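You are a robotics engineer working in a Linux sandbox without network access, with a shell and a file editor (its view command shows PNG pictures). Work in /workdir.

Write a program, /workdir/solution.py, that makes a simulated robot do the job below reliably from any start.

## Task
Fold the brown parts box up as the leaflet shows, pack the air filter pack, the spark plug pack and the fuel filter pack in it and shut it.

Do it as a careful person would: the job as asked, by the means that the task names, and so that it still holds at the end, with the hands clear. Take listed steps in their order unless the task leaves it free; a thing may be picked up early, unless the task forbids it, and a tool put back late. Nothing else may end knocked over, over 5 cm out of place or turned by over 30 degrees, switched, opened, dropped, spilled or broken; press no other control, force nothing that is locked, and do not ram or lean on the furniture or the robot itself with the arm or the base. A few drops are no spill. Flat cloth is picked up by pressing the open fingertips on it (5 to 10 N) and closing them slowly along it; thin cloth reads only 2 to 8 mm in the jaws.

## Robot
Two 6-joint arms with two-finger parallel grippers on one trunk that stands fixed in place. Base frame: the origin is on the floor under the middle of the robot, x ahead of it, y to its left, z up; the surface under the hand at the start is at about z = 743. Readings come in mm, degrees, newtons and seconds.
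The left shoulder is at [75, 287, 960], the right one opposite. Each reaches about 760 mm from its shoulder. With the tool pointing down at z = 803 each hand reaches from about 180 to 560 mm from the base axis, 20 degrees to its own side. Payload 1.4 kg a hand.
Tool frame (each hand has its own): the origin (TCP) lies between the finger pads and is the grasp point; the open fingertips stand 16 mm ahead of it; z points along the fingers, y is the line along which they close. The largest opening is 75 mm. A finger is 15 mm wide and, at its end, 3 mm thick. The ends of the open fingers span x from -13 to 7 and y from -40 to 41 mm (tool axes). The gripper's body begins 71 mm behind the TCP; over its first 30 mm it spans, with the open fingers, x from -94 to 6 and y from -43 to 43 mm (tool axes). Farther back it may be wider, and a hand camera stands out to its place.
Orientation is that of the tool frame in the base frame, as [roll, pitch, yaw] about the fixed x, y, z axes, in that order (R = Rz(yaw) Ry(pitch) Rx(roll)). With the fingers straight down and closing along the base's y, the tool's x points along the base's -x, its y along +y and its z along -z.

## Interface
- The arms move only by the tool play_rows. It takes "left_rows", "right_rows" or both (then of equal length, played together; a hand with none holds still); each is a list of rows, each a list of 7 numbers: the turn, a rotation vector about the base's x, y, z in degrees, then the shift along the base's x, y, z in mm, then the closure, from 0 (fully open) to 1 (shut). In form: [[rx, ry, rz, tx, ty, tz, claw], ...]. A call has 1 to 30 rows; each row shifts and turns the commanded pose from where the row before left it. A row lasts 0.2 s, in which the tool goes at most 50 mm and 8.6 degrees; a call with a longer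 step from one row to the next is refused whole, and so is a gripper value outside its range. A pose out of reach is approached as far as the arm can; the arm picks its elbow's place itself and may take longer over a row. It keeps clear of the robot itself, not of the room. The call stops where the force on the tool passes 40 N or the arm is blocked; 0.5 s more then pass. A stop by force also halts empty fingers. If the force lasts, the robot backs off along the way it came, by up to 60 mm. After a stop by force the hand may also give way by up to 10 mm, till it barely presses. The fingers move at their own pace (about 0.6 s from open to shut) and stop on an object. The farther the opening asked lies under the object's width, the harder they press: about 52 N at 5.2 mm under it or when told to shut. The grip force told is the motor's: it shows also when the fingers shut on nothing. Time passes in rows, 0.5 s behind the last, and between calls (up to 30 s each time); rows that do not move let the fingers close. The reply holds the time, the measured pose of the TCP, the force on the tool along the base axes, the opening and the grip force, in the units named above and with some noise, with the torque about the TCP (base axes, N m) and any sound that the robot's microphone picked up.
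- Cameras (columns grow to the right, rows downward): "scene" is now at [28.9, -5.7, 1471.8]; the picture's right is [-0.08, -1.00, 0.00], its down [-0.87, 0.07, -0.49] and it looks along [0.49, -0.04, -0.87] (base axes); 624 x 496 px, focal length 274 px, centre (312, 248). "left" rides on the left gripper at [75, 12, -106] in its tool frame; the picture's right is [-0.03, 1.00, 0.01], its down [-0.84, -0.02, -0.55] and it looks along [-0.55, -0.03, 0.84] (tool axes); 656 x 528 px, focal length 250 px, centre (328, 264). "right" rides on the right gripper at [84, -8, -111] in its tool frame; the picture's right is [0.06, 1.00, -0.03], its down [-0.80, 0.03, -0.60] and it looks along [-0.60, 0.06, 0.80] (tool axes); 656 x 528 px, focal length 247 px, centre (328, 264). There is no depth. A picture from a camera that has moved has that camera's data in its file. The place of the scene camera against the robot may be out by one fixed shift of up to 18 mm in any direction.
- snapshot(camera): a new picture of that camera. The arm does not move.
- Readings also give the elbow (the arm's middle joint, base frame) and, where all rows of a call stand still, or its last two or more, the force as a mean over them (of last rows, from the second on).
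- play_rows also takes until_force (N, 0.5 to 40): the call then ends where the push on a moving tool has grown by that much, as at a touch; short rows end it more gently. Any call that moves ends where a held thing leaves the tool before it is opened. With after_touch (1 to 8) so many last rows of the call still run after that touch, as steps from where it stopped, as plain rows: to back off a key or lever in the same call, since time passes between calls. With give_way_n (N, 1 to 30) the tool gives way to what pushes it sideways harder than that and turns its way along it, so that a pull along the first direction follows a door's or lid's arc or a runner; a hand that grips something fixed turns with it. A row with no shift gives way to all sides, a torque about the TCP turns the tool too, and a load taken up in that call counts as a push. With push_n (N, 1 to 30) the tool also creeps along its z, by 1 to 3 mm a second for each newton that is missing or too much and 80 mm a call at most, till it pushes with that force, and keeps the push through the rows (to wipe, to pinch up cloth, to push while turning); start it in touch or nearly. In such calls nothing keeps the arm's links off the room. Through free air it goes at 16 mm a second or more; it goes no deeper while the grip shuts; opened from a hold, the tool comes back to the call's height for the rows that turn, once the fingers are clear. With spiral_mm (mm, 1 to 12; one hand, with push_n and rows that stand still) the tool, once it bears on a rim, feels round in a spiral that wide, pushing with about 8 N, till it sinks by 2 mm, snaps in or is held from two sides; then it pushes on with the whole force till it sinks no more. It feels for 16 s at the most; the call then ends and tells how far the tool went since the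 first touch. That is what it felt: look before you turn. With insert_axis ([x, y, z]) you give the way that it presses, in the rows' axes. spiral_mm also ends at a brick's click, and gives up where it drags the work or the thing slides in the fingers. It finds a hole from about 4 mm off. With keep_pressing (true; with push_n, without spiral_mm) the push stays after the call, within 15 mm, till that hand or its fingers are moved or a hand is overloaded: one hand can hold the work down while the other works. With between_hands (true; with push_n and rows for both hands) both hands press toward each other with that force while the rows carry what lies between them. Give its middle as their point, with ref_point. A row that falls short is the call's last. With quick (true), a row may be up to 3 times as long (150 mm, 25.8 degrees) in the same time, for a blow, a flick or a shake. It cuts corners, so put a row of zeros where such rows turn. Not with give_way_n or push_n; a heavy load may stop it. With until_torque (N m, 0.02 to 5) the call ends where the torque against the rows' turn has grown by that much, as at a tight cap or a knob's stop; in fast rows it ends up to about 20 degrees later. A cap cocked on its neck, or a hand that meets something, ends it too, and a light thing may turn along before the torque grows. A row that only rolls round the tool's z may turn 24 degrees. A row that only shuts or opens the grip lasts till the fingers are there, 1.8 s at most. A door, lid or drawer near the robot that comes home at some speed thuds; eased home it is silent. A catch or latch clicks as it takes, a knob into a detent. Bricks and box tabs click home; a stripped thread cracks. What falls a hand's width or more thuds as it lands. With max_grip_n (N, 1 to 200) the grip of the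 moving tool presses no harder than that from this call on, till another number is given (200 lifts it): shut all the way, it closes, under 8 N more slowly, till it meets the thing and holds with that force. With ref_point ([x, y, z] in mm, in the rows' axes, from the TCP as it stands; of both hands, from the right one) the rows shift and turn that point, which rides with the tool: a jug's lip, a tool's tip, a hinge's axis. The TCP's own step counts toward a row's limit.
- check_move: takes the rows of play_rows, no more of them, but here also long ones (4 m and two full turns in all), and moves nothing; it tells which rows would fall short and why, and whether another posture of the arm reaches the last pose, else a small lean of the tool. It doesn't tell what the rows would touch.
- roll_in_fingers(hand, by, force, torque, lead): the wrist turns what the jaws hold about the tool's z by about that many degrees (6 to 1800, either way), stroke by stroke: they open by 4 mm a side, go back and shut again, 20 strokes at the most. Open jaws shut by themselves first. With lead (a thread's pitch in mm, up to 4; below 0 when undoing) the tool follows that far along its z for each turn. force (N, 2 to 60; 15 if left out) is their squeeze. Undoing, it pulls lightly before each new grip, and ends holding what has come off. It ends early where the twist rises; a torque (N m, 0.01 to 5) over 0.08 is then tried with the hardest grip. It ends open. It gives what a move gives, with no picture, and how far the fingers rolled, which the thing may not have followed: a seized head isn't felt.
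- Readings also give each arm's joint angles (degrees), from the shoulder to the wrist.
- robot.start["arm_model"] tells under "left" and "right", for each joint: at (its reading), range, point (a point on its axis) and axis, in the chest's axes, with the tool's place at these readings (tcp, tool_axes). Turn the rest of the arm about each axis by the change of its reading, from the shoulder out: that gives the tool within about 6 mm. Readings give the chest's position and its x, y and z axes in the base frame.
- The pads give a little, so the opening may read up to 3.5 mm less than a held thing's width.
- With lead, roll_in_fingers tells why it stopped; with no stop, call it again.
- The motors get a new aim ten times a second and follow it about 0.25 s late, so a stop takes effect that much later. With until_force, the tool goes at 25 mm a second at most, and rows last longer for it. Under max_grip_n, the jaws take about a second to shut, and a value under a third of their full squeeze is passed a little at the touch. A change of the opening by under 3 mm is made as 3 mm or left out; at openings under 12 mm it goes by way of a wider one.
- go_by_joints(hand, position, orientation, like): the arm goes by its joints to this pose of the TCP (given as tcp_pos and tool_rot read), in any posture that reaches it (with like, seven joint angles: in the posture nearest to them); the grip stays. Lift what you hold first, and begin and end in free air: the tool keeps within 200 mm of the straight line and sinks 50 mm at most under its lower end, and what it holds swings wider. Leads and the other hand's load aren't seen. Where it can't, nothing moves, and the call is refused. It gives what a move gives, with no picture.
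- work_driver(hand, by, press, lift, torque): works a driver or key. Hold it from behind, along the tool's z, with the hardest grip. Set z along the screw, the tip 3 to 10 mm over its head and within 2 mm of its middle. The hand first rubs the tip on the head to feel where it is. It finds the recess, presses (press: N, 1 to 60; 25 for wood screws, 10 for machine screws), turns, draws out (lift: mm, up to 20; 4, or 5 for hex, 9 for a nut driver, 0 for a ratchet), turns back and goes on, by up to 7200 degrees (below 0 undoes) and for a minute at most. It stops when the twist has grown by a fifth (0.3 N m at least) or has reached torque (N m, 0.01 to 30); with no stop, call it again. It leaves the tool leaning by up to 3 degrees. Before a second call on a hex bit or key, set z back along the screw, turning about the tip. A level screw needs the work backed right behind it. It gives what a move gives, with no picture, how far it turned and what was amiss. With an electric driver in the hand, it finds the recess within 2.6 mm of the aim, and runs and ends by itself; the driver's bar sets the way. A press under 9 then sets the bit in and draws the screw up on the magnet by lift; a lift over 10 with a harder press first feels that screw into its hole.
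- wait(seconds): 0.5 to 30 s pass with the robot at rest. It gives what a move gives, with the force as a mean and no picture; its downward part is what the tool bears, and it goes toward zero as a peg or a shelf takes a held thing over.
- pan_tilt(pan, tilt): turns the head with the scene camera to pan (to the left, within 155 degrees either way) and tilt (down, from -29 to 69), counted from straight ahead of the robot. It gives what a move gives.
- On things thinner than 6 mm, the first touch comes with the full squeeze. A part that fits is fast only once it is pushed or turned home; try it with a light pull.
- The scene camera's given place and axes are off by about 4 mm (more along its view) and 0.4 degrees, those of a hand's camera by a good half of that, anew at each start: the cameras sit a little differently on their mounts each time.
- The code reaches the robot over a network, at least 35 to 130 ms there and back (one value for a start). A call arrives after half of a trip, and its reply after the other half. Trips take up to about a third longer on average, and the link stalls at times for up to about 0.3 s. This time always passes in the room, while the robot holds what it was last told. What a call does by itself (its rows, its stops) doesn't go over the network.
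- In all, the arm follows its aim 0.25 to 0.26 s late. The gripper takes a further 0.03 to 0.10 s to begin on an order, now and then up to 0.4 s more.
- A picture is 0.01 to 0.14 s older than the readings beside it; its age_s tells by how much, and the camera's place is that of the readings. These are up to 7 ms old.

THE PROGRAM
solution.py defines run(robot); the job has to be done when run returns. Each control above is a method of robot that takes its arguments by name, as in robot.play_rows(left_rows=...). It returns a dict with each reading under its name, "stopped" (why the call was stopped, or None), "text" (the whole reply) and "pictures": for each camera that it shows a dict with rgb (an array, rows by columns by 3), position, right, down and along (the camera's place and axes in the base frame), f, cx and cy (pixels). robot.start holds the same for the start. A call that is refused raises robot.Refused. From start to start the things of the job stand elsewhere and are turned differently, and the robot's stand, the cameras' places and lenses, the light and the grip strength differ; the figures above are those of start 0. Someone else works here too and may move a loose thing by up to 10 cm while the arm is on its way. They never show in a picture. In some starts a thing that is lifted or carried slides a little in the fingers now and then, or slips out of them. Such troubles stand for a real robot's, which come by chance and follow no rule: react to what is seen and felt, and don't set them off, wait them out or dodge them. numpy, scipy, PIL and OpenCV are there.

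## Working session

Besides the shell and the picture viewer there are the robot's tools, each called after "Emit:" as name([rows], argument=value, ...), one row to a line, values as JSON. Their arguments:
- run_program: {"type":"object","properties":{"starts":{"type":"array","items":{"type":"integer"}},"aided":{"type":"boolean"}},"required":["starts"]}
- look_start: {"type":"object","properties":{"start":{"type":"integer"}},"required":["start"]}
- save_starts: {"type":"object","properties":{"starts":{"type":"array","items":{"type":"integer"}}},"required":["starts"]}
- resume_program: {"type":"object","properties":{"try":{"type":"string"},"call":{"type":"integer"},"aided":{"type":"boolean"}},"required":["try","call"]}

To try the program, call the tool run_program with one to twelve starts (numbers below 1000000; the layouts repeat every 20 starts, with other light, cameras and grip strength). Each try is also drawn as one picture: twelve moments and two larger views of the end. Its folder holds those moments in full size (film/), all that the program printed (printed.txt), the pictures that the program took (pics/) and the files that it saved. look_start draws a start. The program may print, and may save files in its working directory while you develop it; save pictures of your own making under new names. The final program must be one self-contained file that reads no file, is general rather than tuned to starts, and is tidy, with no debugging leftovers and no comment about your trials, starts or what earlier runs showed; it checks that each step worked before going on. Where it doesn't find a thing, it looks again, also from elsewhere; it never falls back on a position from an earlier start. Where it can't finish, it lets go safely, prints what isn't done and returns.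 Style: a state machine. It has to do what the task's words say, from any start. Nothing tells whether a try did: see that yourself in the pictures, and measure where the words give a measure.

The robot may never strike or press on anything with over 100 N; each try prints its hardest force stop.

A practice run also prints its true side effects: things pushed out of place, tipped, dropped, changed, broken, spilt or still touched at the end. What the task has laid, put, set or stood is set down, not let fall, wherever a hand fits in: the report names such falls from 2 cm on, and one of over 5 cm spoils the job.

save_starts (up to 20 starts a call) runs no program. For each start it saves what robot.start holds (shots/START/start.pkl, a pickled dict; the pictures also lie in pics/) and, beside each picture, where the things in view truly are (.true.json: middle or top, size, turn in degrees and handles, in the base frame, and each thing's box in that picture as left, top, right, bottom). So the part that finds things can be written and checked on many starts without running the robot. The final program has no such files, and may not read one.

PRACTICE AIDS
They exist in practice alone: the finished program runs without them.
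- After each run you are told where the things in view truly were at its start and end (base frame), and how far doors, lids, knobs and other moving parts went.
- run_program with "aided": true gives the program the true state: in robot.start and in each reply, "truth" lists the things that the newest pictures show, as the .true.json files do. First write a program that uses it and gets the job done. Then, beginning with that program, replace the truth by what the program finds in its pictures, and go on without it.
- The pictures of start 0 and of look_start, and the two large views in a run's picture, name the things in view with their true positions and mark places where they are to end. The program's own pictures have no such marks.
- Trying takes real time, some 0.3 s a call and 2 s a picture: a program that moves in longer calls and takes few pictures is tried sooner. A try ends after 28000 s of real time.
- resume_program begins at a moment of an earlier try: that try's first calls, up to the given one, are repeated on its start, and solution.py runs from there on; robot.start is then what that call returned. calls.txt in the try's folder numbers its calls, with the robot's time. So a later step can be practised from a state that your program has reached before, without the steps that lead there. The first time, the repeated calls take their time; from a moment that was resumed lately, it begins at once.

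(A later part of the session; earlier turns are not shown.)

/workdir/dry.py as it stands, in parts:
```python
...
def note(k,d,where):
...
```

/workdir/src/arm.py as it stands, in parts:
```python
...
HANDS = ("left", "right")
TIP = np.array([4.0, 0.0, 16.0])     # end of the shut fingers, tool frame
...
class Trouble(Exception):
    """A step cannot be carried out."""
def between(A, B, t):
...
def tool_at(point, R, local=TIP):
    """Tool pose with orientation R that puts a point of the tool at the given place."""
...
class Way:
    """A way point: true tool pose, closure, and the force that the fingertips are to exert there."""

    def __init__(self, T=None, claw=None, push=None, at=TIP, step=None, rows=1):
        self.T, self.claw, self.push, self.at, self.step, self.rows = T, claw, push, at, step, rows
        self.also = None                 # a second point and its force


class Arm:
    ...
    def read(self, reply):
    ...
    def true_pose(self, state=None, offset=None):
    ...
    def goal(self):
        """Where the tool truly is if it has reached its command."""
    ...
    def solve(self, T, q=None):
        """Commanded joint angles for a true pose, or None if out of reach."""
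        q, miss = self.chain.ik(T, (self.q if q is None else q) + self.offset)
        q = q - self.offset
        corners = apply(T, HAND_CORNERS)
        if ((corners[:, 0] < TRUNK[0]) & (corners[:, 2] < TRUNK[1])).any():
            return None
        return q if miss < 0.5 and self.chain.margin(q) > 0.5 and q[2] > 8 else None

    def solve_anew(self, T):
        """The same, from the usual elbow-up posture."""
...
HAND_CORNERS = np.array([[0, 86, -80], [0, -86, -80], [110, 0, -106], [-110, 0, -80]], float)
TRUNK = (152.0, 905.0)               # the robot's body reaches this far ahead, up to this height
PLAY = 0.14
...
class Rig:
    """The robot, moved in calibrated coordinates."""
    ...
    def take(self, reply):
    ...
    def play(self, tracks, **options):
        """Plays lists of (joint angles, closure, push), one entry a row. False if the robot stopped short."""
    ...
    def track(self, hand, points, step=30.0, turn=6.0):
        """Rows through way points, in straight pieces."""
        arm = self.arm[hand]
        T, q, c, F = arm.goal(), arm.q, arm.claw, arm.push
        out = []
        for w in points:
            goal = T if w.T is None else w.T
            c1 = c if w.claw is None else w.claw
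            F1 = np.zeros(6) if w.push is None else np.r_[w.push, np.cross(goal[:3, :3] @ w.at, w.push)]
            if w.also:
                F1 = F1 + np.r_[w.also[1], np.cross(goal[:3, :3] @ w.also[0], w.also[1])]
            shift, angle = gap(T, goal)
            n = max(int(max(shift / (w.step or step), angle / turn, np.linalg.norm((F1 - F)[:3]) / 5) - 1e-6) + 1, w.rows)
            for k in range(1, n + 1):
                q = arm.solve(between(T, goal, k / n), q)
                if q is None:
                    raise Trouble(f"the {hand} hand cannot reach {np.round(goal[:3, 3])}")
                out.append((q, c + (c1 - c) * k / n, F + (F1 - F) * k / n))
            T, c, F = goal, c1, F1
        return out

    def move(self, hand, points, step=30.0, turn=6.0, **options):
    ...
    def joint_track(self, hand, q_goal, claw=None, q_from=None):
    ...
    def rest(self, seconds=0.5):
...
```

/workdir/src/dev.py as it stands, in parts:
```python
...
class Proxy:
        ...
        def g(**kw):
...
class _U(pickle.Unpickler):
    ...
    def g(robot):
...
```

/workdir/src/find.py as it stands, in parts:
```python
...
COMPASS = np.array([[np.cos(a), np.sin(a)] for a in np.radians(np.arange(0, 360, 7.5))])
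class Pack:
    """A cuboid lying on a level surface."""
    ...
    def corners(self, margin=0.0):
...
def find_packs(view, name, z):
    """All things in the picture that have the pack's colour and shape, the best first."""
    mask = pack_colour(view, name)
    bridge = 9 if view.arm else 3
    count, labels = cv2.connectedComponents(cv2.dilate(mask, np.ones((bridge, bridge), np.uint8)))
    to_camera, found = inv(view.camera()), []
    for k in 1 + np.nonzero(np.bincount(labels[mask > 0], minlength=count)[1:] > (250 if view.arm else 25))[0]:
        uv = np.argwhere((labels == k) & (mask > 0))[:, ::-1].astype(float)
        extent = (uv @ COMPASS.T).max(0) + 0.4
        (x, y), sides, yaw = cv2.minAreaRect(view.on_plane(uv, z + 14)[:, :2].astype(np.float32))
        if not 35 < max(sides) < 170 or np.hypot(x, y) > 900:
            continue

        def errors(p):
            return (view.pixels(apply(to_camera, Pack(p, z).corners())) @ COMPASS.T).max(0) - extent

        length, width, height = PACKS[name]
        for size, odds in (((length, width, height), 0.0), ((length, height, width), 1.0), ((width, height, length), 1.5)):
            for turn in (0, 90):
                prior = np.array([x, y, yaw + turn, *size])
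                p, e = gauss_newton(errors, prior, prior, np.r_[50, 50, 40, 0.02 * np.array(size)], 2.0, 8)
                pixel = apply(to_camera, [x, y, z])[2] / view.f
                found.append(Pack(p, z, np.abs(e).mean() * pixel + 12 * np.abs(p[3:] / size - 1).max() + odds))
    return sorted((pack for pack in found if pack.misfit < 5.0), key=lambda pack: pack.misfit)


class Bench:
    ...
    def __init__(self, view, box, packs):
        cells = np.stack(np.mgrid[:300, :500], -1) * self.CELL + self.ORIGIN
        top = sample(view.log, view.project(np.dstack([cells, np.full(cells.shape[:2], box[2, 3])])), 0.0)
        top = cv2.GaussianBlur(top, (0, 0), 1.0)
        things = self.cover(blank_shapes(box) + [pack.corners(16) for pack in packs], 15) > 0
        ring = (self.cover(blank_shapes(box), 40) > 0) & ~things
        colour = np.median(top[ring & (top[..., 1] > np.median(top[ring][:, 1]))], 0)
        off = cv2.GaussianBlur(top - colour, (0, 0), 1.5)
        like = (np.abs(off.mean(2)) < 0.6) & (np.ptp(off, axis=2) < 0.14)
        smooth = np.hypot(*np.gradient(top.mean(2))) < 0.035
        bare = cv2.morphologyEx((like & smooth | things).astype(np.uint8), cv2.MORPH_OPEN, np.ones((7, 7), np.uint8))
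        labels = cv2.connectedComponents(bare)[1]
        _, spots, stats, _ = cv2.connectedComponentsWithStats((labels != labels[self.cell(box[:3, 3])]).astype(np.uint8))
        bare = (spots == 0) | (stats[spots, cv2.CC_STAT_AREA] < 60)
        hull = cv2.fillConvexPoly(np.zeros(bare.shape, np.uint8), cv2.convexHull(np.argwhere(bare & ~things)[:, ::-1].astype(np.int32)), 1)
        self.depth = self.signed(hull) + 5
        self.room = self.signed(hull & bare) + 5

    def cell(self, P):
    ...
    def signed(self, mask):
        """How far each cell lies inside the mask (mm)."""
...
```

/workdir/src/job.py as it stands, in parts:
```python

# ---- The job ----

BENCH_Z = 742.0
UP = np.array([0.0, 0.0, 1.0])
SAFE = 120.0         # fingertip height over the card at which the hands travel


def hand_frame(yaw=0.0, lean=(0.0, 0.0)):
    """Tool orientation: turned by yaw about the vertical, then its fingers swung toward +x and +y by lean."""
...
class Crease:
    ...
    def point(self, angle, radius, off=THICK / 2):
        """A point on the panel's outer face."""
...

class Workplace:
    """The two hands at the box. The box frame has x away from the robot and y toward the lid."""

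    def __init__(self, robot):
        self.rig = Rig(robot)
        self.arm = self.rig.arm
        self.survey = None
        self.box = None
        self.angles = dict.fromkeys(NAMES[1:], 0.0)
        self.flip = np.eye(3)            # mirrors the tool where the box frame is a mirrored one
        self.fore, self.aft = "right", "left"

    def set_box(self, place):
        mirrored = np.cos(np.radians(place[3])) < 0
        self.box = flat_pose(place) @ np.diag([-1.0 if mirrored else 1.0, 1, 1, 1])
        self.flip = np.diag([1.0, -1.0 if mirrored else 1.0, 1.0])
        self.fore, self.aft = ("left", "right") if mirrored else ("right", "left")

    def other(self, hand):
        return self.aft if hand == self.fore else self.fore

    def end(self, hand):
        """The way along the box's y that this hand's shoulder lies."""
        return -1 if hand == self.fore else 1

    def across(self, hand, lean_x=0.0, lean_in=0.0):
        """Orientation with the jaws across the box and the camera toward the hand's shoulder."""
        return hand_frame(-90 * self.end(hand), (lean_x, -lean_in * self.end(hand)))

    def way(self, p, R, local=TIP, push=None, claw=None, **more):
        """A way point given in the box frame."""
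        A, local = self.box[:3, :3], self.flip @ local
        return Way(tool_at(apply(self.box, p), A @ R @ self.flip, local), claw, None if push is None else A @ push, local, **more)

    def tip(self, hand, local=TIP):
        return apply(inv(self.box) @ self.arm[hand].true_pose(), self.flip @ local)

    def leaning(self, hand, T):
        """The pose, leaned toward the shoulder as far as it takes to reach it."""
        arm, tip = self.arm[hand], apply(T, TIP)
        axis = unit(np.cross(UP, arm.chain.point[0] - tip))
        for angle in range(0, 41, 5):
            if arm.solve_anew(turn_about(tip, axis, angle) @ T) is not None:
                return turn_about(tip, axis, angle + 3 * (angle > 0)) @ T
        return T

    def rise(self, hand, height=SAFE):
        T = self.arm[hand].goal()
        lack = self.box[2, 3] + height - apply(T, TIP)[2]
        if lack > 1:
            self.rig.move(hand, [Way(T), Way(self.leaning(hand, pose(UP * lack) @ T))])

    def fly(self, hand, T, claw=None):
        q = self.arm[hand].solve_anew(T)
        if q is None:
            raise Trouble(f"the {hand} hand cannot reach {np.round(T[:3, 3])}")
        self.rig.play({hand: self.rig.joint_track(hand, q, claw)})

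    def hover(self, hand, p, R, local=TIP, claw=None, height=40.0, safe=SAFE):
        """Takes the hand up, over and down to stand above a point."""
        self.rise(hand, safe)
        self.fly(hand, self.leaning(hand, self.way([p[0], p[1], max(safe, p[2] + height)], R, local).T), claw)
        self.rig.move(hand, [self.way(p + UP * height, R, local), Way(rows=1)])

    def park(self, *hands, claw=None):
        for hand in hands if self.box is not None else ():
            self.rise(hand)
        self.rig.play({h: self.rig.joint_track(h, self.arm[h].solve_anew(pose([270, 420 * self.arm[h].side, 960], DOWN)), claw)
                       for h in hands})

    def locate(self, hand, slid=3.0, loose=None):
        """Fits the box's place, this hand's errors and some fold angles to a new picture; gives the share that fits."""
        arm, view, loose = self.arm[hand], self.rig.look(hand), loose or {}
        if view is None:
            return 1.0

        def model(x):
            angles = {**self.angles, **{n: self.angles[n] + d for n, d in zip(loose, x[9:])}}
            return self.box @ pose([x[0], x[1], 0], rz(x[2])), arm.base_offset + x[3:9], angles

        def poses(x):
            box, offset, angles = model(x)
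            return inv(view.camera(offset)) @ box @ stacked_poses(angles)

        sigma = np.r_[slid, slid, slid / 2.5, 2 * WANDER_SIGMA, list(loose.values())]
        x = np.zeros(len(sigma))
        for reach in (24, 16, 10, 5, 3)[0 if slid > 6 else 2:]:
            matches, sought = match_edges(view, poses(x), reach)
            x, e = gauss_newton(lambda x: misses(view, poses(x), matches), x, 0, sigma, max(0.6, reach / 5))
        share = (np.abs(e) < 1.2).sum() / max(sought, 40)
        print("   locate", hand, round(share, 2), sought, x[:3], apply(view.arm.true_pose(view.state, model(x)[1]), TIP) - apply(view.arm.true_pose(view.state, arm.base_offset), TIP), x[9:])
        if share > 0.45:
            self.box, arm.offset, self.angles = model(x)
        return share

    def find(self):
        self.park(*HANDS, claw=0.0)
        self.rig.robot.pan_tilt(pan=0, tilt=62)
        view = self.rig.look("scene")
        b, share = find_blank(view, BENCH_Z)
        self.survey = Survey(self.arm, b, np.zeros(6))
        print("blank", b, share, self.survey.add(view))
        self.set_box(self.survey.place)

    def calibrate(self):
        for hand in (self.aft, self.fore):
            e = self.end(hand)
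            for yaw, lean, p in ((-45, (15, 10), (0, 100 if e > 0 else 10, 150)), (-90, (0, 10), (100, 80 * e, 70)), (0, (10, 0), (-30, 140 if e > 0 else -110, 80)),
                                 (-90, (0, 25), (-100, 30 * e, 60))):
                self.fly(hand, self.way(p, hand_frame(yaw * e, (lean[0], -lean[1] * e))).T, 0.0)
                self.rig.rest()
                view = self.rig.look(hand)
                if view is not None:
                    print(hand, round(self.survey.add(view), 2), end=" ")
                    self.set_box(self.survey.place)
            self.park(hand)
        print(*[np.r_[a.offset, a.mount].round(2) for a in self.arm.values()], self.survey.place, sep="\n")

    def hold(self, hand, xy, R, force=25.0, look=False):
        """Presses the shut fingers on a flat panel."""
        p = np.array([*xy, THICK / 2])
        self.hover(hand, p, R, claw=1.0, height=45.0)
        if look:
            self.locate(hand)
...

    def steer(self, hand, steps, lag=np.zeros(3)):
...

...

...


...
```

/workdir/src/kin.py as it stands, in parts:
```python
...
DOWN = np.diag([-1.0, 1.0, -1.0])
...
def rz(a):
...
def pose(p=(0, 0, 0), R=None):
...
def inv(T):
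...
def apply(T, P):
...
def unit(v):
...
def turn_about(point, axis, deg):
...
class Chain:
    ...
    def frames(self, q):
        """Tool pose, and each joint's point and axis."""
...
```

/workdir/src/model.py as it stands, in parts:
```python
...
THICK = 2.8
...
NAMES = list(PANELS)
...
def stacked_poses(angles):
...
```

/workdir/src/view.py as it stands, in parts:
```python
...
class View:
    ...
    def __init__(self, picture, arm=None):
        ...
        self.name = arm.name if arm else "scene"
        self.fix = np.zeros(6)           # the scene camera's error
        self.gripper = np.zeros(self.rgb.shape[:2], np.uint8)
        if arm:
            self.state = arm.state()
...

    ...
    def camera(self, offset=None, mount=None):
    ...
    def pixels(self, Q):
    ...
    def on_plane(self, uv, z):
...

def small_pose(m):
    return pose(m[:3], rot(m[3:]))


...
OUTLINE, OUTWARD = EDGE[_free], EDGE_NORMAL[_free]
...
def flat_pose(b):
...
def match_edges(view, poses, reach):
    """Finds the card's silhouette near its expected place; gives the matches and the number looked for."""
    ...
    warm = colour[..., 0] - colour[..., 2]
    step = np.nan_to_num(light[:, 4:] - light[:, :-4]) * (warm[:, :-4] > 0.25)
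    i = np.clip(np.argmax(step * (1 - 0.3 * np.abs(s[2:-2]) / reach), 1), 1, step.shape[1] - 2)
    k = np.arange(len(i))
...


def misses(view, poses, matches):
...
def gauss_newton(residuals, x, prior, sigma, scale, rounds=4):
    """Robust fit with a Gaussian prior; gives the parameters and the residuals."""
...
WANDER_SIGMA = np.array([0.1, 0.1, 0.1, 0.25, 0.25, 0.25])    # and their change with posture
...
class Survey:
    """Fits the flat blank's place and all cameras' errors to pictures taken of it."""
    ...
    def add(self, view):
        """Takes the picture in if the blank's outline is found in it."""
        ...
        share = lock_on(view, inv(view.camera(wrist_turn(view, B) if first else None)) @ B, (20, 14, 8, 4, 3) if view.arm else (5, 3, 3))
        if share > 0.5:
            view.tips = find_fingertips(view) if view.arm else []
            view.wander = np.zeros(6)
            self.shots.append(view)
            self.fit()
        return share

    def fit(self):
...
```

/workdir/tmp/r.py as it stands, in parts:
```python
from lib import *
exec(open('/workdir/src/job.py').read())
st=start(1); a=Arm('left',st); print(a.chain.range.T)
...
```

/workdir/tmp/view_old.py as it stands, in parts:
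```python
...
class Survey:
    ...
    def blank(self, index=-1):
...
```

```bash
cd /workdir && python3 - <<'EOF'
import re
s=open('src/find.py').read()
s=s.replace('''            return (view.pixels(apply(to_camera, Pack(p, z).corners())) @ COMPASS.T).max(0) - extent''','''            return (view.pixels(apply(to_camera, Pack(p, z).corners())) @ COMPASS.T).max(0) + p[6] - extent''')
s=s.replace("prior = np.array([x, y, yaw + turn, *size])","prior = np.array([x, y, yaw + turn, *size, 0.0])")
s=s.replace("0.02 * np.array(size)], 2.0, 8)","0.02 * np.array(size), 0.6], 2.0, 8)").replace("p[3:] / size","p[3:6] / size")
s=s.replace("if pack.misfit < 5.0)","if pack.misfit < (5.0 if view.arm else 9.0))")
s=s.replace("< 0.035","< 0.06")
s=s.replace('''        self.depth = self.signed(hull) + 5
        self.room = self.signed(hull & bare) + 5
''','''        self.depths = self.signed(hull) + 3
        self.rooms = self.signed(bare & (hull > 0) | (np.maximum.accumulate(self.depths, 0) < 40)) + 3

    def depth(self, P):
        """How far inside the bench's edge these points lie."""
        return self.depths[self.cell(P)]

    def room(self, P):
        """How far they lie from whatever stands on the bench."""
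        return self.rooms[self.cell(P)]
''')
open('src/find.py','w').write(s)

s=open('src/arm.py').read()
s=s.replace("if ((corners[:, 0] < TRUNK[0]) & (corners[:, 2] < TRUNK[1])).any():","if (np.abs(corners) < TRUNK).all(1).any():")
s=s.replace("TRUNK = (152.0, 905.0)               # the robot's body reaches this far ahead, up to this height","TRUNK = (152.0, 415.0, 905.0)        # the robot's body reaches this far ahead, sideways and up")
open('src/arm.py','w').write(s)

s=open('src/view.py').read()
s=s.replace('''    step = np.nan_to_num(light[:, 4:] - light[:, :-4]) * (warm[:, :-4] > 0.25)
''','''    step = light[:, 4:] - light[:, :-4]
    step = np.nan_to_num(np.maximum(step, np.minimum(-step, warm[:, :-4] - warm[:, 4:]) * view.off_bench(uv)[:, None])) * (warm[:, :-4] > 0.25)
''')
s=s.replace('''        self.fix = np.zeros(6)           # the scene camera's error
''','''        self.fix = np.zeros(6)           # the scene camera's error
        self.bench = None
''')
s=s.replace('''

def small_pose(m):''','''
    def off_bench(self, uv):
        """Which pixels look past the bench's edge, where the background is darker than the card."""
        return np.ones(len(uv), bool) if self.bench is None else self.bench.depth(self.on_plane(uv, self.bench.z)) < 6


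def small_pose(m):''')
open('src/view.py','w').write(s)
s=open('src/find.py').read()
s=s.replace('''        cells = np.stack(np.mgrid[:300, :500], -1) * self.CELL + self.ORIGIN
''','''        self.z = box[2, 3]
        cells = np.stack(np.mgrid[:300, :500], -1) * self.CELL + self.ORIGIN
''').replace("np.full(cells.shape[:2], box[2, 3])","np.full(cells.shape[:2], self.z)")
open('src/find.py','w').write(s)

j=open('src/job.py').read()
head=j[:j.index('class Workplace')]
open('src/work.py','w').write(head+'''class Workplace:
    """The two hands at the box. The box frame has x away from the robot and y toward the lid."""

    def __init__(self, robot):
        self.rig = Rig(robot)
        self.arm = self.rig.arm
        self.scene_fix = np.zeros(6)
        self.bench = None
        self.box = pose([0, 0, BENCH_Z])
        self.angles = dict.fromkeys(NAMES[1:], 0.0)
        self.flip = np.eye(3)            # mirrors the tool where the box frame is a mirrored one
        self.fore, self.aft = "right", "left"

    def set_box(self, place):
        mirrored = np.cos(np.radians(place[3])) < 0
        self.box = flat_pose(place) @ np.diag([-1.0 if mirrored else 1.0, 1, 1, 1])
        self.flip = np.diag([1.0, -1.0 if mirrored else 1.0, 1.0])
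        self.fore, self.aft = ("left", "right") if mirrored else ("right", "left")

    def before_robot(self, x, y, yaw):
        """A box frame before the robot, with y and yaw counted toward the lid's side."""
        return np.diag([1.0, self.flip[1, 1], 1, 1]) @ flat_pose([x, y, self.box[2, 3], yaw])

    def other(self, hand):
        return self.aft if hand == self.fore else self.fore

    def end(self, hand):
        """The way along the box's y that this hand's shoulder lies."""
        return -1 if hand == self.fore else 1

    def across(self, hand, lean_x=0.0, lean_in=0.0):
        """Orientation with the jaws across the box and the camera toward the hand's shoulder."""
        return hand_frame(-90 * self.end(hand), (lean_x, -lean_in * self.end(hand)))

    def way(self, p, R, local=TIP, push=None, claw=None, frame=None, **more):
        """A way point given in the box frame."""
        B = self.box if frame is None else frame
        A, local = B[:3, :3], self.flip @ local
        return Way(tool_at(apply(B, p), A @ R @ self.flip, local), claw, None if push is None else A @ push, local, **more)

    def tip(self, hand, local=TIP):
        return apply(inv(self.box) @ self.arm[hand].true_pose(), self.flip @ local)

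    # Moving about

    def leaning(self, hand, T):
        """The pose, leaned toward the shoulder or away from it as far as it takes to reach it."""
        arm, tip = self.arm[hand], apply(T, TIP)
        toward = arm.chain.point[0] - tip
        axis = unit(np.cross(UP, toward)) * (1 if np.hypot(*toward[:2]) > 330 else -1)
        for angle in range(0, 41, 5):
            if arm.solve_anew(turn_about(tip, axis, angle) @ T) is not None:
                return turn_about(tip, axis, angle) @ T
        return T

    def rise(self, hand, height=SAFE):
        T = self.arm[hand].goal()
        lack = self.box[2, 3] + height - apply(T, TIP)[2]
        if lack > 1:
            self.rig.move(hand, [Way(T), Way(self.leaning(hand, pose(UP * lack) @ T), exact=False)])

    def fly(self, hand, T, claw=None):
        q = self.arm[hand].solve_anew(T)
        if q is None:
            raise Trouble(f"the {hand} hand cannot reach {np.round(T[:3, 3])}")
        return self.rig.play({hand: self.rig.joint_track(hand, q, claw)})

    def hover(self, hand, p, R, local=TIP, claw=None, height=40.0, safe=SAFE):
        """Takes the hand up, over and down to stand above a point."""
        self.rise(hand, safe)
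        self.fly(hand, self.leaning(hand, self.way([p[0], p[1], max(safe, p[2] + height)], R, local).T), claw)
        self.rig.move(hand, [self.way(p + UP * height, R, local, exact=False), Way(rows=1)])

    def park(self, *hands, claw=None, safe=SAFE):
        tracks = {}
        for hand in hands:
            arm = self.arm[hand]
            q = arm.solve_anew(pose([250, 420 * arm.side, 970], DOWN))
            if np.abs(q - arm.q).max() > 4 or claw not in (None, arm.claw):
                self.rise(hand, safe)
                tracks[hand] = self.rig.joint_track(hand, q, claw)
        if tracks:
            self.rig.play(tracks)

    def hold(self, hand, xy, R, force=25.0):
        """Presses the shut fingers on a flat panel."""
        p = np.array([*xy, THICK / 2])
        self.hover(hand, p, R, claw=1.0, height=45.0)
        for share in (1.0, 0.8, 0.6):
            if self.rig.move(hand, [self.way(p + UP * 6, R), self.way(p - UP * 2, R, rows=2), self.way(p, R, push=-UP * force * share)]):
                break
        note("hold", hand, self.tip(hand) - p, self.arm[hand].force)
        if abs(self.tip(hand)[2]) > 9:
            raise Trouble("the holding finger does not rest on the card")

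    def let_go(self, hand):
        """Eases a press off and lifts the hand a little."""
        T = self.arm[hand].goal()
        self.rig.move(hand, [Way(T), Way(pose(UP * 30) @ T, step=6, exact=False)])

    def steer(self, hand, steps, lag=np.zeros(3)):
        """Takes a fingertip through (point, orientation, fingertip, closure) steps, making up for how far it yields."""
        for p, R, local, claw in steps:
            self.rig.move(hand, [self.way(p + lag, R, local, claw=claw, step=10, rows=2)])
            lag = np.clip(lag + 0.8 * (p - self.tip(hand, local)), -15, 15)
        return lag

    # Looking

    def look(self, camera):
        view = self.rig.look(camera)
        view.fix, view.bench = self.scene_fix, self.bench
        return view

    def look_around(self):
        """Pictures of the head camera, one way after the other."""
        for pan, tilt in ((0, 62), (35, 62), (-35, 62), (0, 48), (70, 62), (-70, 62)):
            self.rig.take(self.rig.robot.pan_tilt(pan=pan, tilt=tilt))
            yield self.look("scene")

    def locate(self, camera, slid=3.0, loose=None, view=None):
        """Fits the box's place, the hand's errors and some fold angles to a picture; gives the share that fits."""
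        view, loose = view or self.look(camera), loose or {}
        base = view.arm.base_offset if view.arm else np.zeros(6)

        def model(x):
            angles = {**self.angles, **{n: self.angles[n] + d for n, d in zip(loose, x[9:])}}
            return self.box @ pose([x[0], x[1], 0], rz(x[2])), base + x[3:9], angles

        def poses(x):
            box, offset, angles = model(x)
            return inv(view.camera(offset)) @ box @ stacked_poses(angles)

        sigma = np.r_[slid, slid, slid / 2.5, 2 * WANDER_SIGMA, list(loose.values())]
        x = np.zeros(len(sigma))
        for reach in ((24, 16, 10, 5, 3) if view.arm else (9, 6, 4, 3, 3))[0 if slid > 6 else 2:]:
            matches, sought = match_edges(view, poses(x), reach)
            x, e = gauss_newton(lambda x: misses(view, poses(x), matches), x, 0, sigma, max(0.6, reach / 5))
        share = (np.abs(e) < 1.2).sum() / max(sought, 40)
        note("locate", camera, round(share, 2), sought, x[:3], dict(zip(loose, x[9:].round().tolist())))
        if share > 0.45:
            self.box, offset, self.angles = model(x)
            if view.arm:
                view.arm.offset = offset
        return share

    def find_blank(self):
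        """Finds the flat blank with the head camera; gives a survey that holds this picture."""
        self.park(*HANDS, claw=0.0)
        for view in self.look_around():
            place, share = find_blank(view, self.box[2, 3])
            survey = Survey(self.arm, place, self.scene_fix)
            note("blank", place, share)
            if share > 0.25 and survey.add(view):
                self.set_box(survey.place if self.bench is None else place)
                if self.bench is not None:
                    self.locate("scene", 5.0, view=view)
                return survey
        raise Trouble("the flat box is not to be seen")

    def calibrate(self, survey, frame, stands):
        """Finds the hands' and cameras' errors from pictures of the flat blank."""
        for hand in (self.aft, self.fore):
            e, seen = self.end(hand), 0
            for yaw, lean, (x, y, z) in stands:
                self.fly(hand, self.leaning(hand, self.way((x, y[e > 0], z), hand_frame(yaw * e, (lean[0], -lean[1] * e)), frame=frame).T), 0.0)
                self.rig.rest()
                seen += survey.add(self.look(hand))
            self.park(hand)
            note("calibrate", hand, seen, self.arm[hand].offset, self.arm[hand].mount, survey.place)
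            if seen < len(stands) / 2:
                raise Trouble(f"the {hand} camera does not see the box where it was")
        self.scene_fix = survey.scene
        self.set_box(survey.place)

    # Sliding the card

    def choose_work_pose(self):
        """The pose within both hands' reach at which the bench bears the box and nothing stands in the way."""
        borne = np.array([[-80, -20, 0], [-70, 235, 0], [-15, -125, 0], [0, 265, 0]])
        swept = np.vstack([OUTLINE[::6] + 15 * OUTWARD[::6], [[130, 400, 0], [130, -270, 0], [60, 400, 0]]])

        def cost(place):
            B = self.before_robot(*place)
            return (np.linalg.norm((np.array(place) - WORK_POSES[0]) * [1, 0.3, 2])
                    + 6 * max(0, 16 - self.bench.depth(apply(B, borne)).min()) + 3 * max(0, 12 - self.bench.room(apply(B, swept)).min()))

        return self.before_robot(*min(WORK_POSES, key=cost))

    def on_the_way(self, goal, t):
        """The box frame part way to a goal, turning about the blank's middle."""
        middle = pose([0, 70, 0])
        return self.box @ middle @ between(np.eye(4), inv(self.box @ middle) @ goal @ middle, t) @ inv(middle)

    def drag_spot(self, hand, frames):
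        """A spot on the card and an orientation with which this hand can follow it through the frames."""
        level = self.before_robot(0, 0, 0)
        rows = (220, 255, 190) if hand == self.aft else (-50, -110, -165)
        for lean in (5, 20, -12, 32):
            for x, y in [(x, y) for x in (0, -60, 60, -115) for y in rows if abs(x) < 90 or y > -130]:
                R, spots = self.across(hand, lean, 15), np.array([apply(B, [x, y, THICK / 2]) for B in frames])
                ways = [self.way(apply(inv(level), p) + d, R, frame=level) for p in spots for d in ((20, -20 * self.end(hand), 0), (-12, 0, 45))]
                if self.bench.depth(spots).min() > 20 and all(self.arm[hand].solve_anew(w.T) is not None for w in ways):
                    return (x, y), level[:3, :3] @ R
        return None

    def slide(self, goal, force=6.0):
        """Drags the card toward a new pose under two pressing fingertips."""
        for part in (1.0, 0.5, 0.25):
            grips = {hand: self.drag_spot(hand, [self.on_the_way(goal, t * part) for t in (0, 0.5, 1)]) for hand in HANDS}
            if all(grips.values()):
                break
        else:
            raise Trouble("the flat box lies out of reach")
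        note("slide", part, [g[0] for g in grips.values()])
        turn = {hand: self.box[:3, :3].T @ R for hand, (_, R) in grips.items()}
        for hand in HANDS:
            self.hold(hand, grips[hand][0], turn[hand], force)
        lag = {hand: np.zeros(3) for hand in HANDS}
        spots = {hand: self.tip(hand) * LEVEL + UP * THICK / 2 for hand in HANDS}

        def spot(hand, t):
            return apply(inv(self.box) @ self.on_the_way(goal, t * part), spots[hand])

        count = int(max(np.linalg.norm(spot(hand, 1) - spots[hand]) for hand in HANDS) / 10) + 2
        for shares in (np.linspace(0, 1, count)[1:], (1, 1), (1, 1)):
            self.rig.play({hand: self.rig.track(hand, [self.way(spot(hand, t) + lag[hand], turn[hand], push=-UP * force) for t in shares])
                           for hand in HANDS})
            for hand in HANDS:
                lag[hand] = np.clip(lag[hand] + (spot(hand, 1) - self.tip(hand)) * LEVEL, -12, 12)
        for hand in HANDS:
            p, R = self.tip(hand) * LEVEL + UP * THICK / 2, turn[hand]
            self.rig.move(hand, [self.way(p, R, push=-UP * force, rows=2), self.way(p, R), self.way(p + UP * 45, R, exact=False)])
''')
s=open('src/work.py').read()
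s=s.replace('''SAFE = 120.0         # fingertip height over the card at which the hands travel
''','''LEVEL = np.array([1.0, 1.0, 0.0])
SAFE = 120.0         # fingertip height over the card at which the hands travel
WORK_POSES = [(387, -85, 0)] + [(x, y, yaw) for x in range(380, 411, 5) for y in range(-130, -39, 15) for yaw in range(-12, 13, 3)]
FAR_STANDS = ((-45, (15, 10), (0, (10, 100), 170)), (-10, (25, 0), (40, (-110, 200), 120)))
NEAR_STANDS = ((-45, (15, 10), (0, (10, 100), 150)), (-90, (0, 10), (100, (-80, 80), 70)),
               (0, (10, 0), (-30, (-110, 140), 80)), (-90, (0, 25), (-100, (-30, 30), 60)))
''').replace("# ---- The job ----","# ---- The workplace ----")
open('src/work.py','w').write(s)

s=open('src/arm.py').read()
s=s.replace('''step=None, rows=1):
        self.T, self.claw, self.push, self.at, self.step, self.rows = T, claw, push, at, step, rows
''','''step=None, rows=1, exact=True):
        self.T, self.claw, self.push, self.at, self.step, self.rows = T, claw, push, at, step, rows
        self.exact = exact               # if not, what lies out of reach on the way there is left out
''')
s=s.replace('''                q = arm.solve(between(T, goal, k / n), q)
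                if q is None:
                    raise Trouble(f"the {hand} hand cannot reach {np.round(goal[:3, 3])}")
''','''                reached = arm.solve(between(T, goal, k / n), q)
                if reached is None and w.exact and shift + angle > 0.1:
                    raise Trouble(f"the {hand} hand cannot reach {np.round(goal[:3, 3])}")
                q = q if reached is None else reached
''')
open('src/arm.py','w').write(s)
s=open('src/view.py').read()
s=s.replace('''        if share > 0.5:
            view.tips''','''        note("survey", view.name, round(share, 2))
        if share > 0.5:
            view.tips''').replace('''            self.fit()
        return share
''','''            self.fit()
        return share > 0.5
''')
open('src/view.py','w').write(s)
EOF
```

```text
(no output)
```

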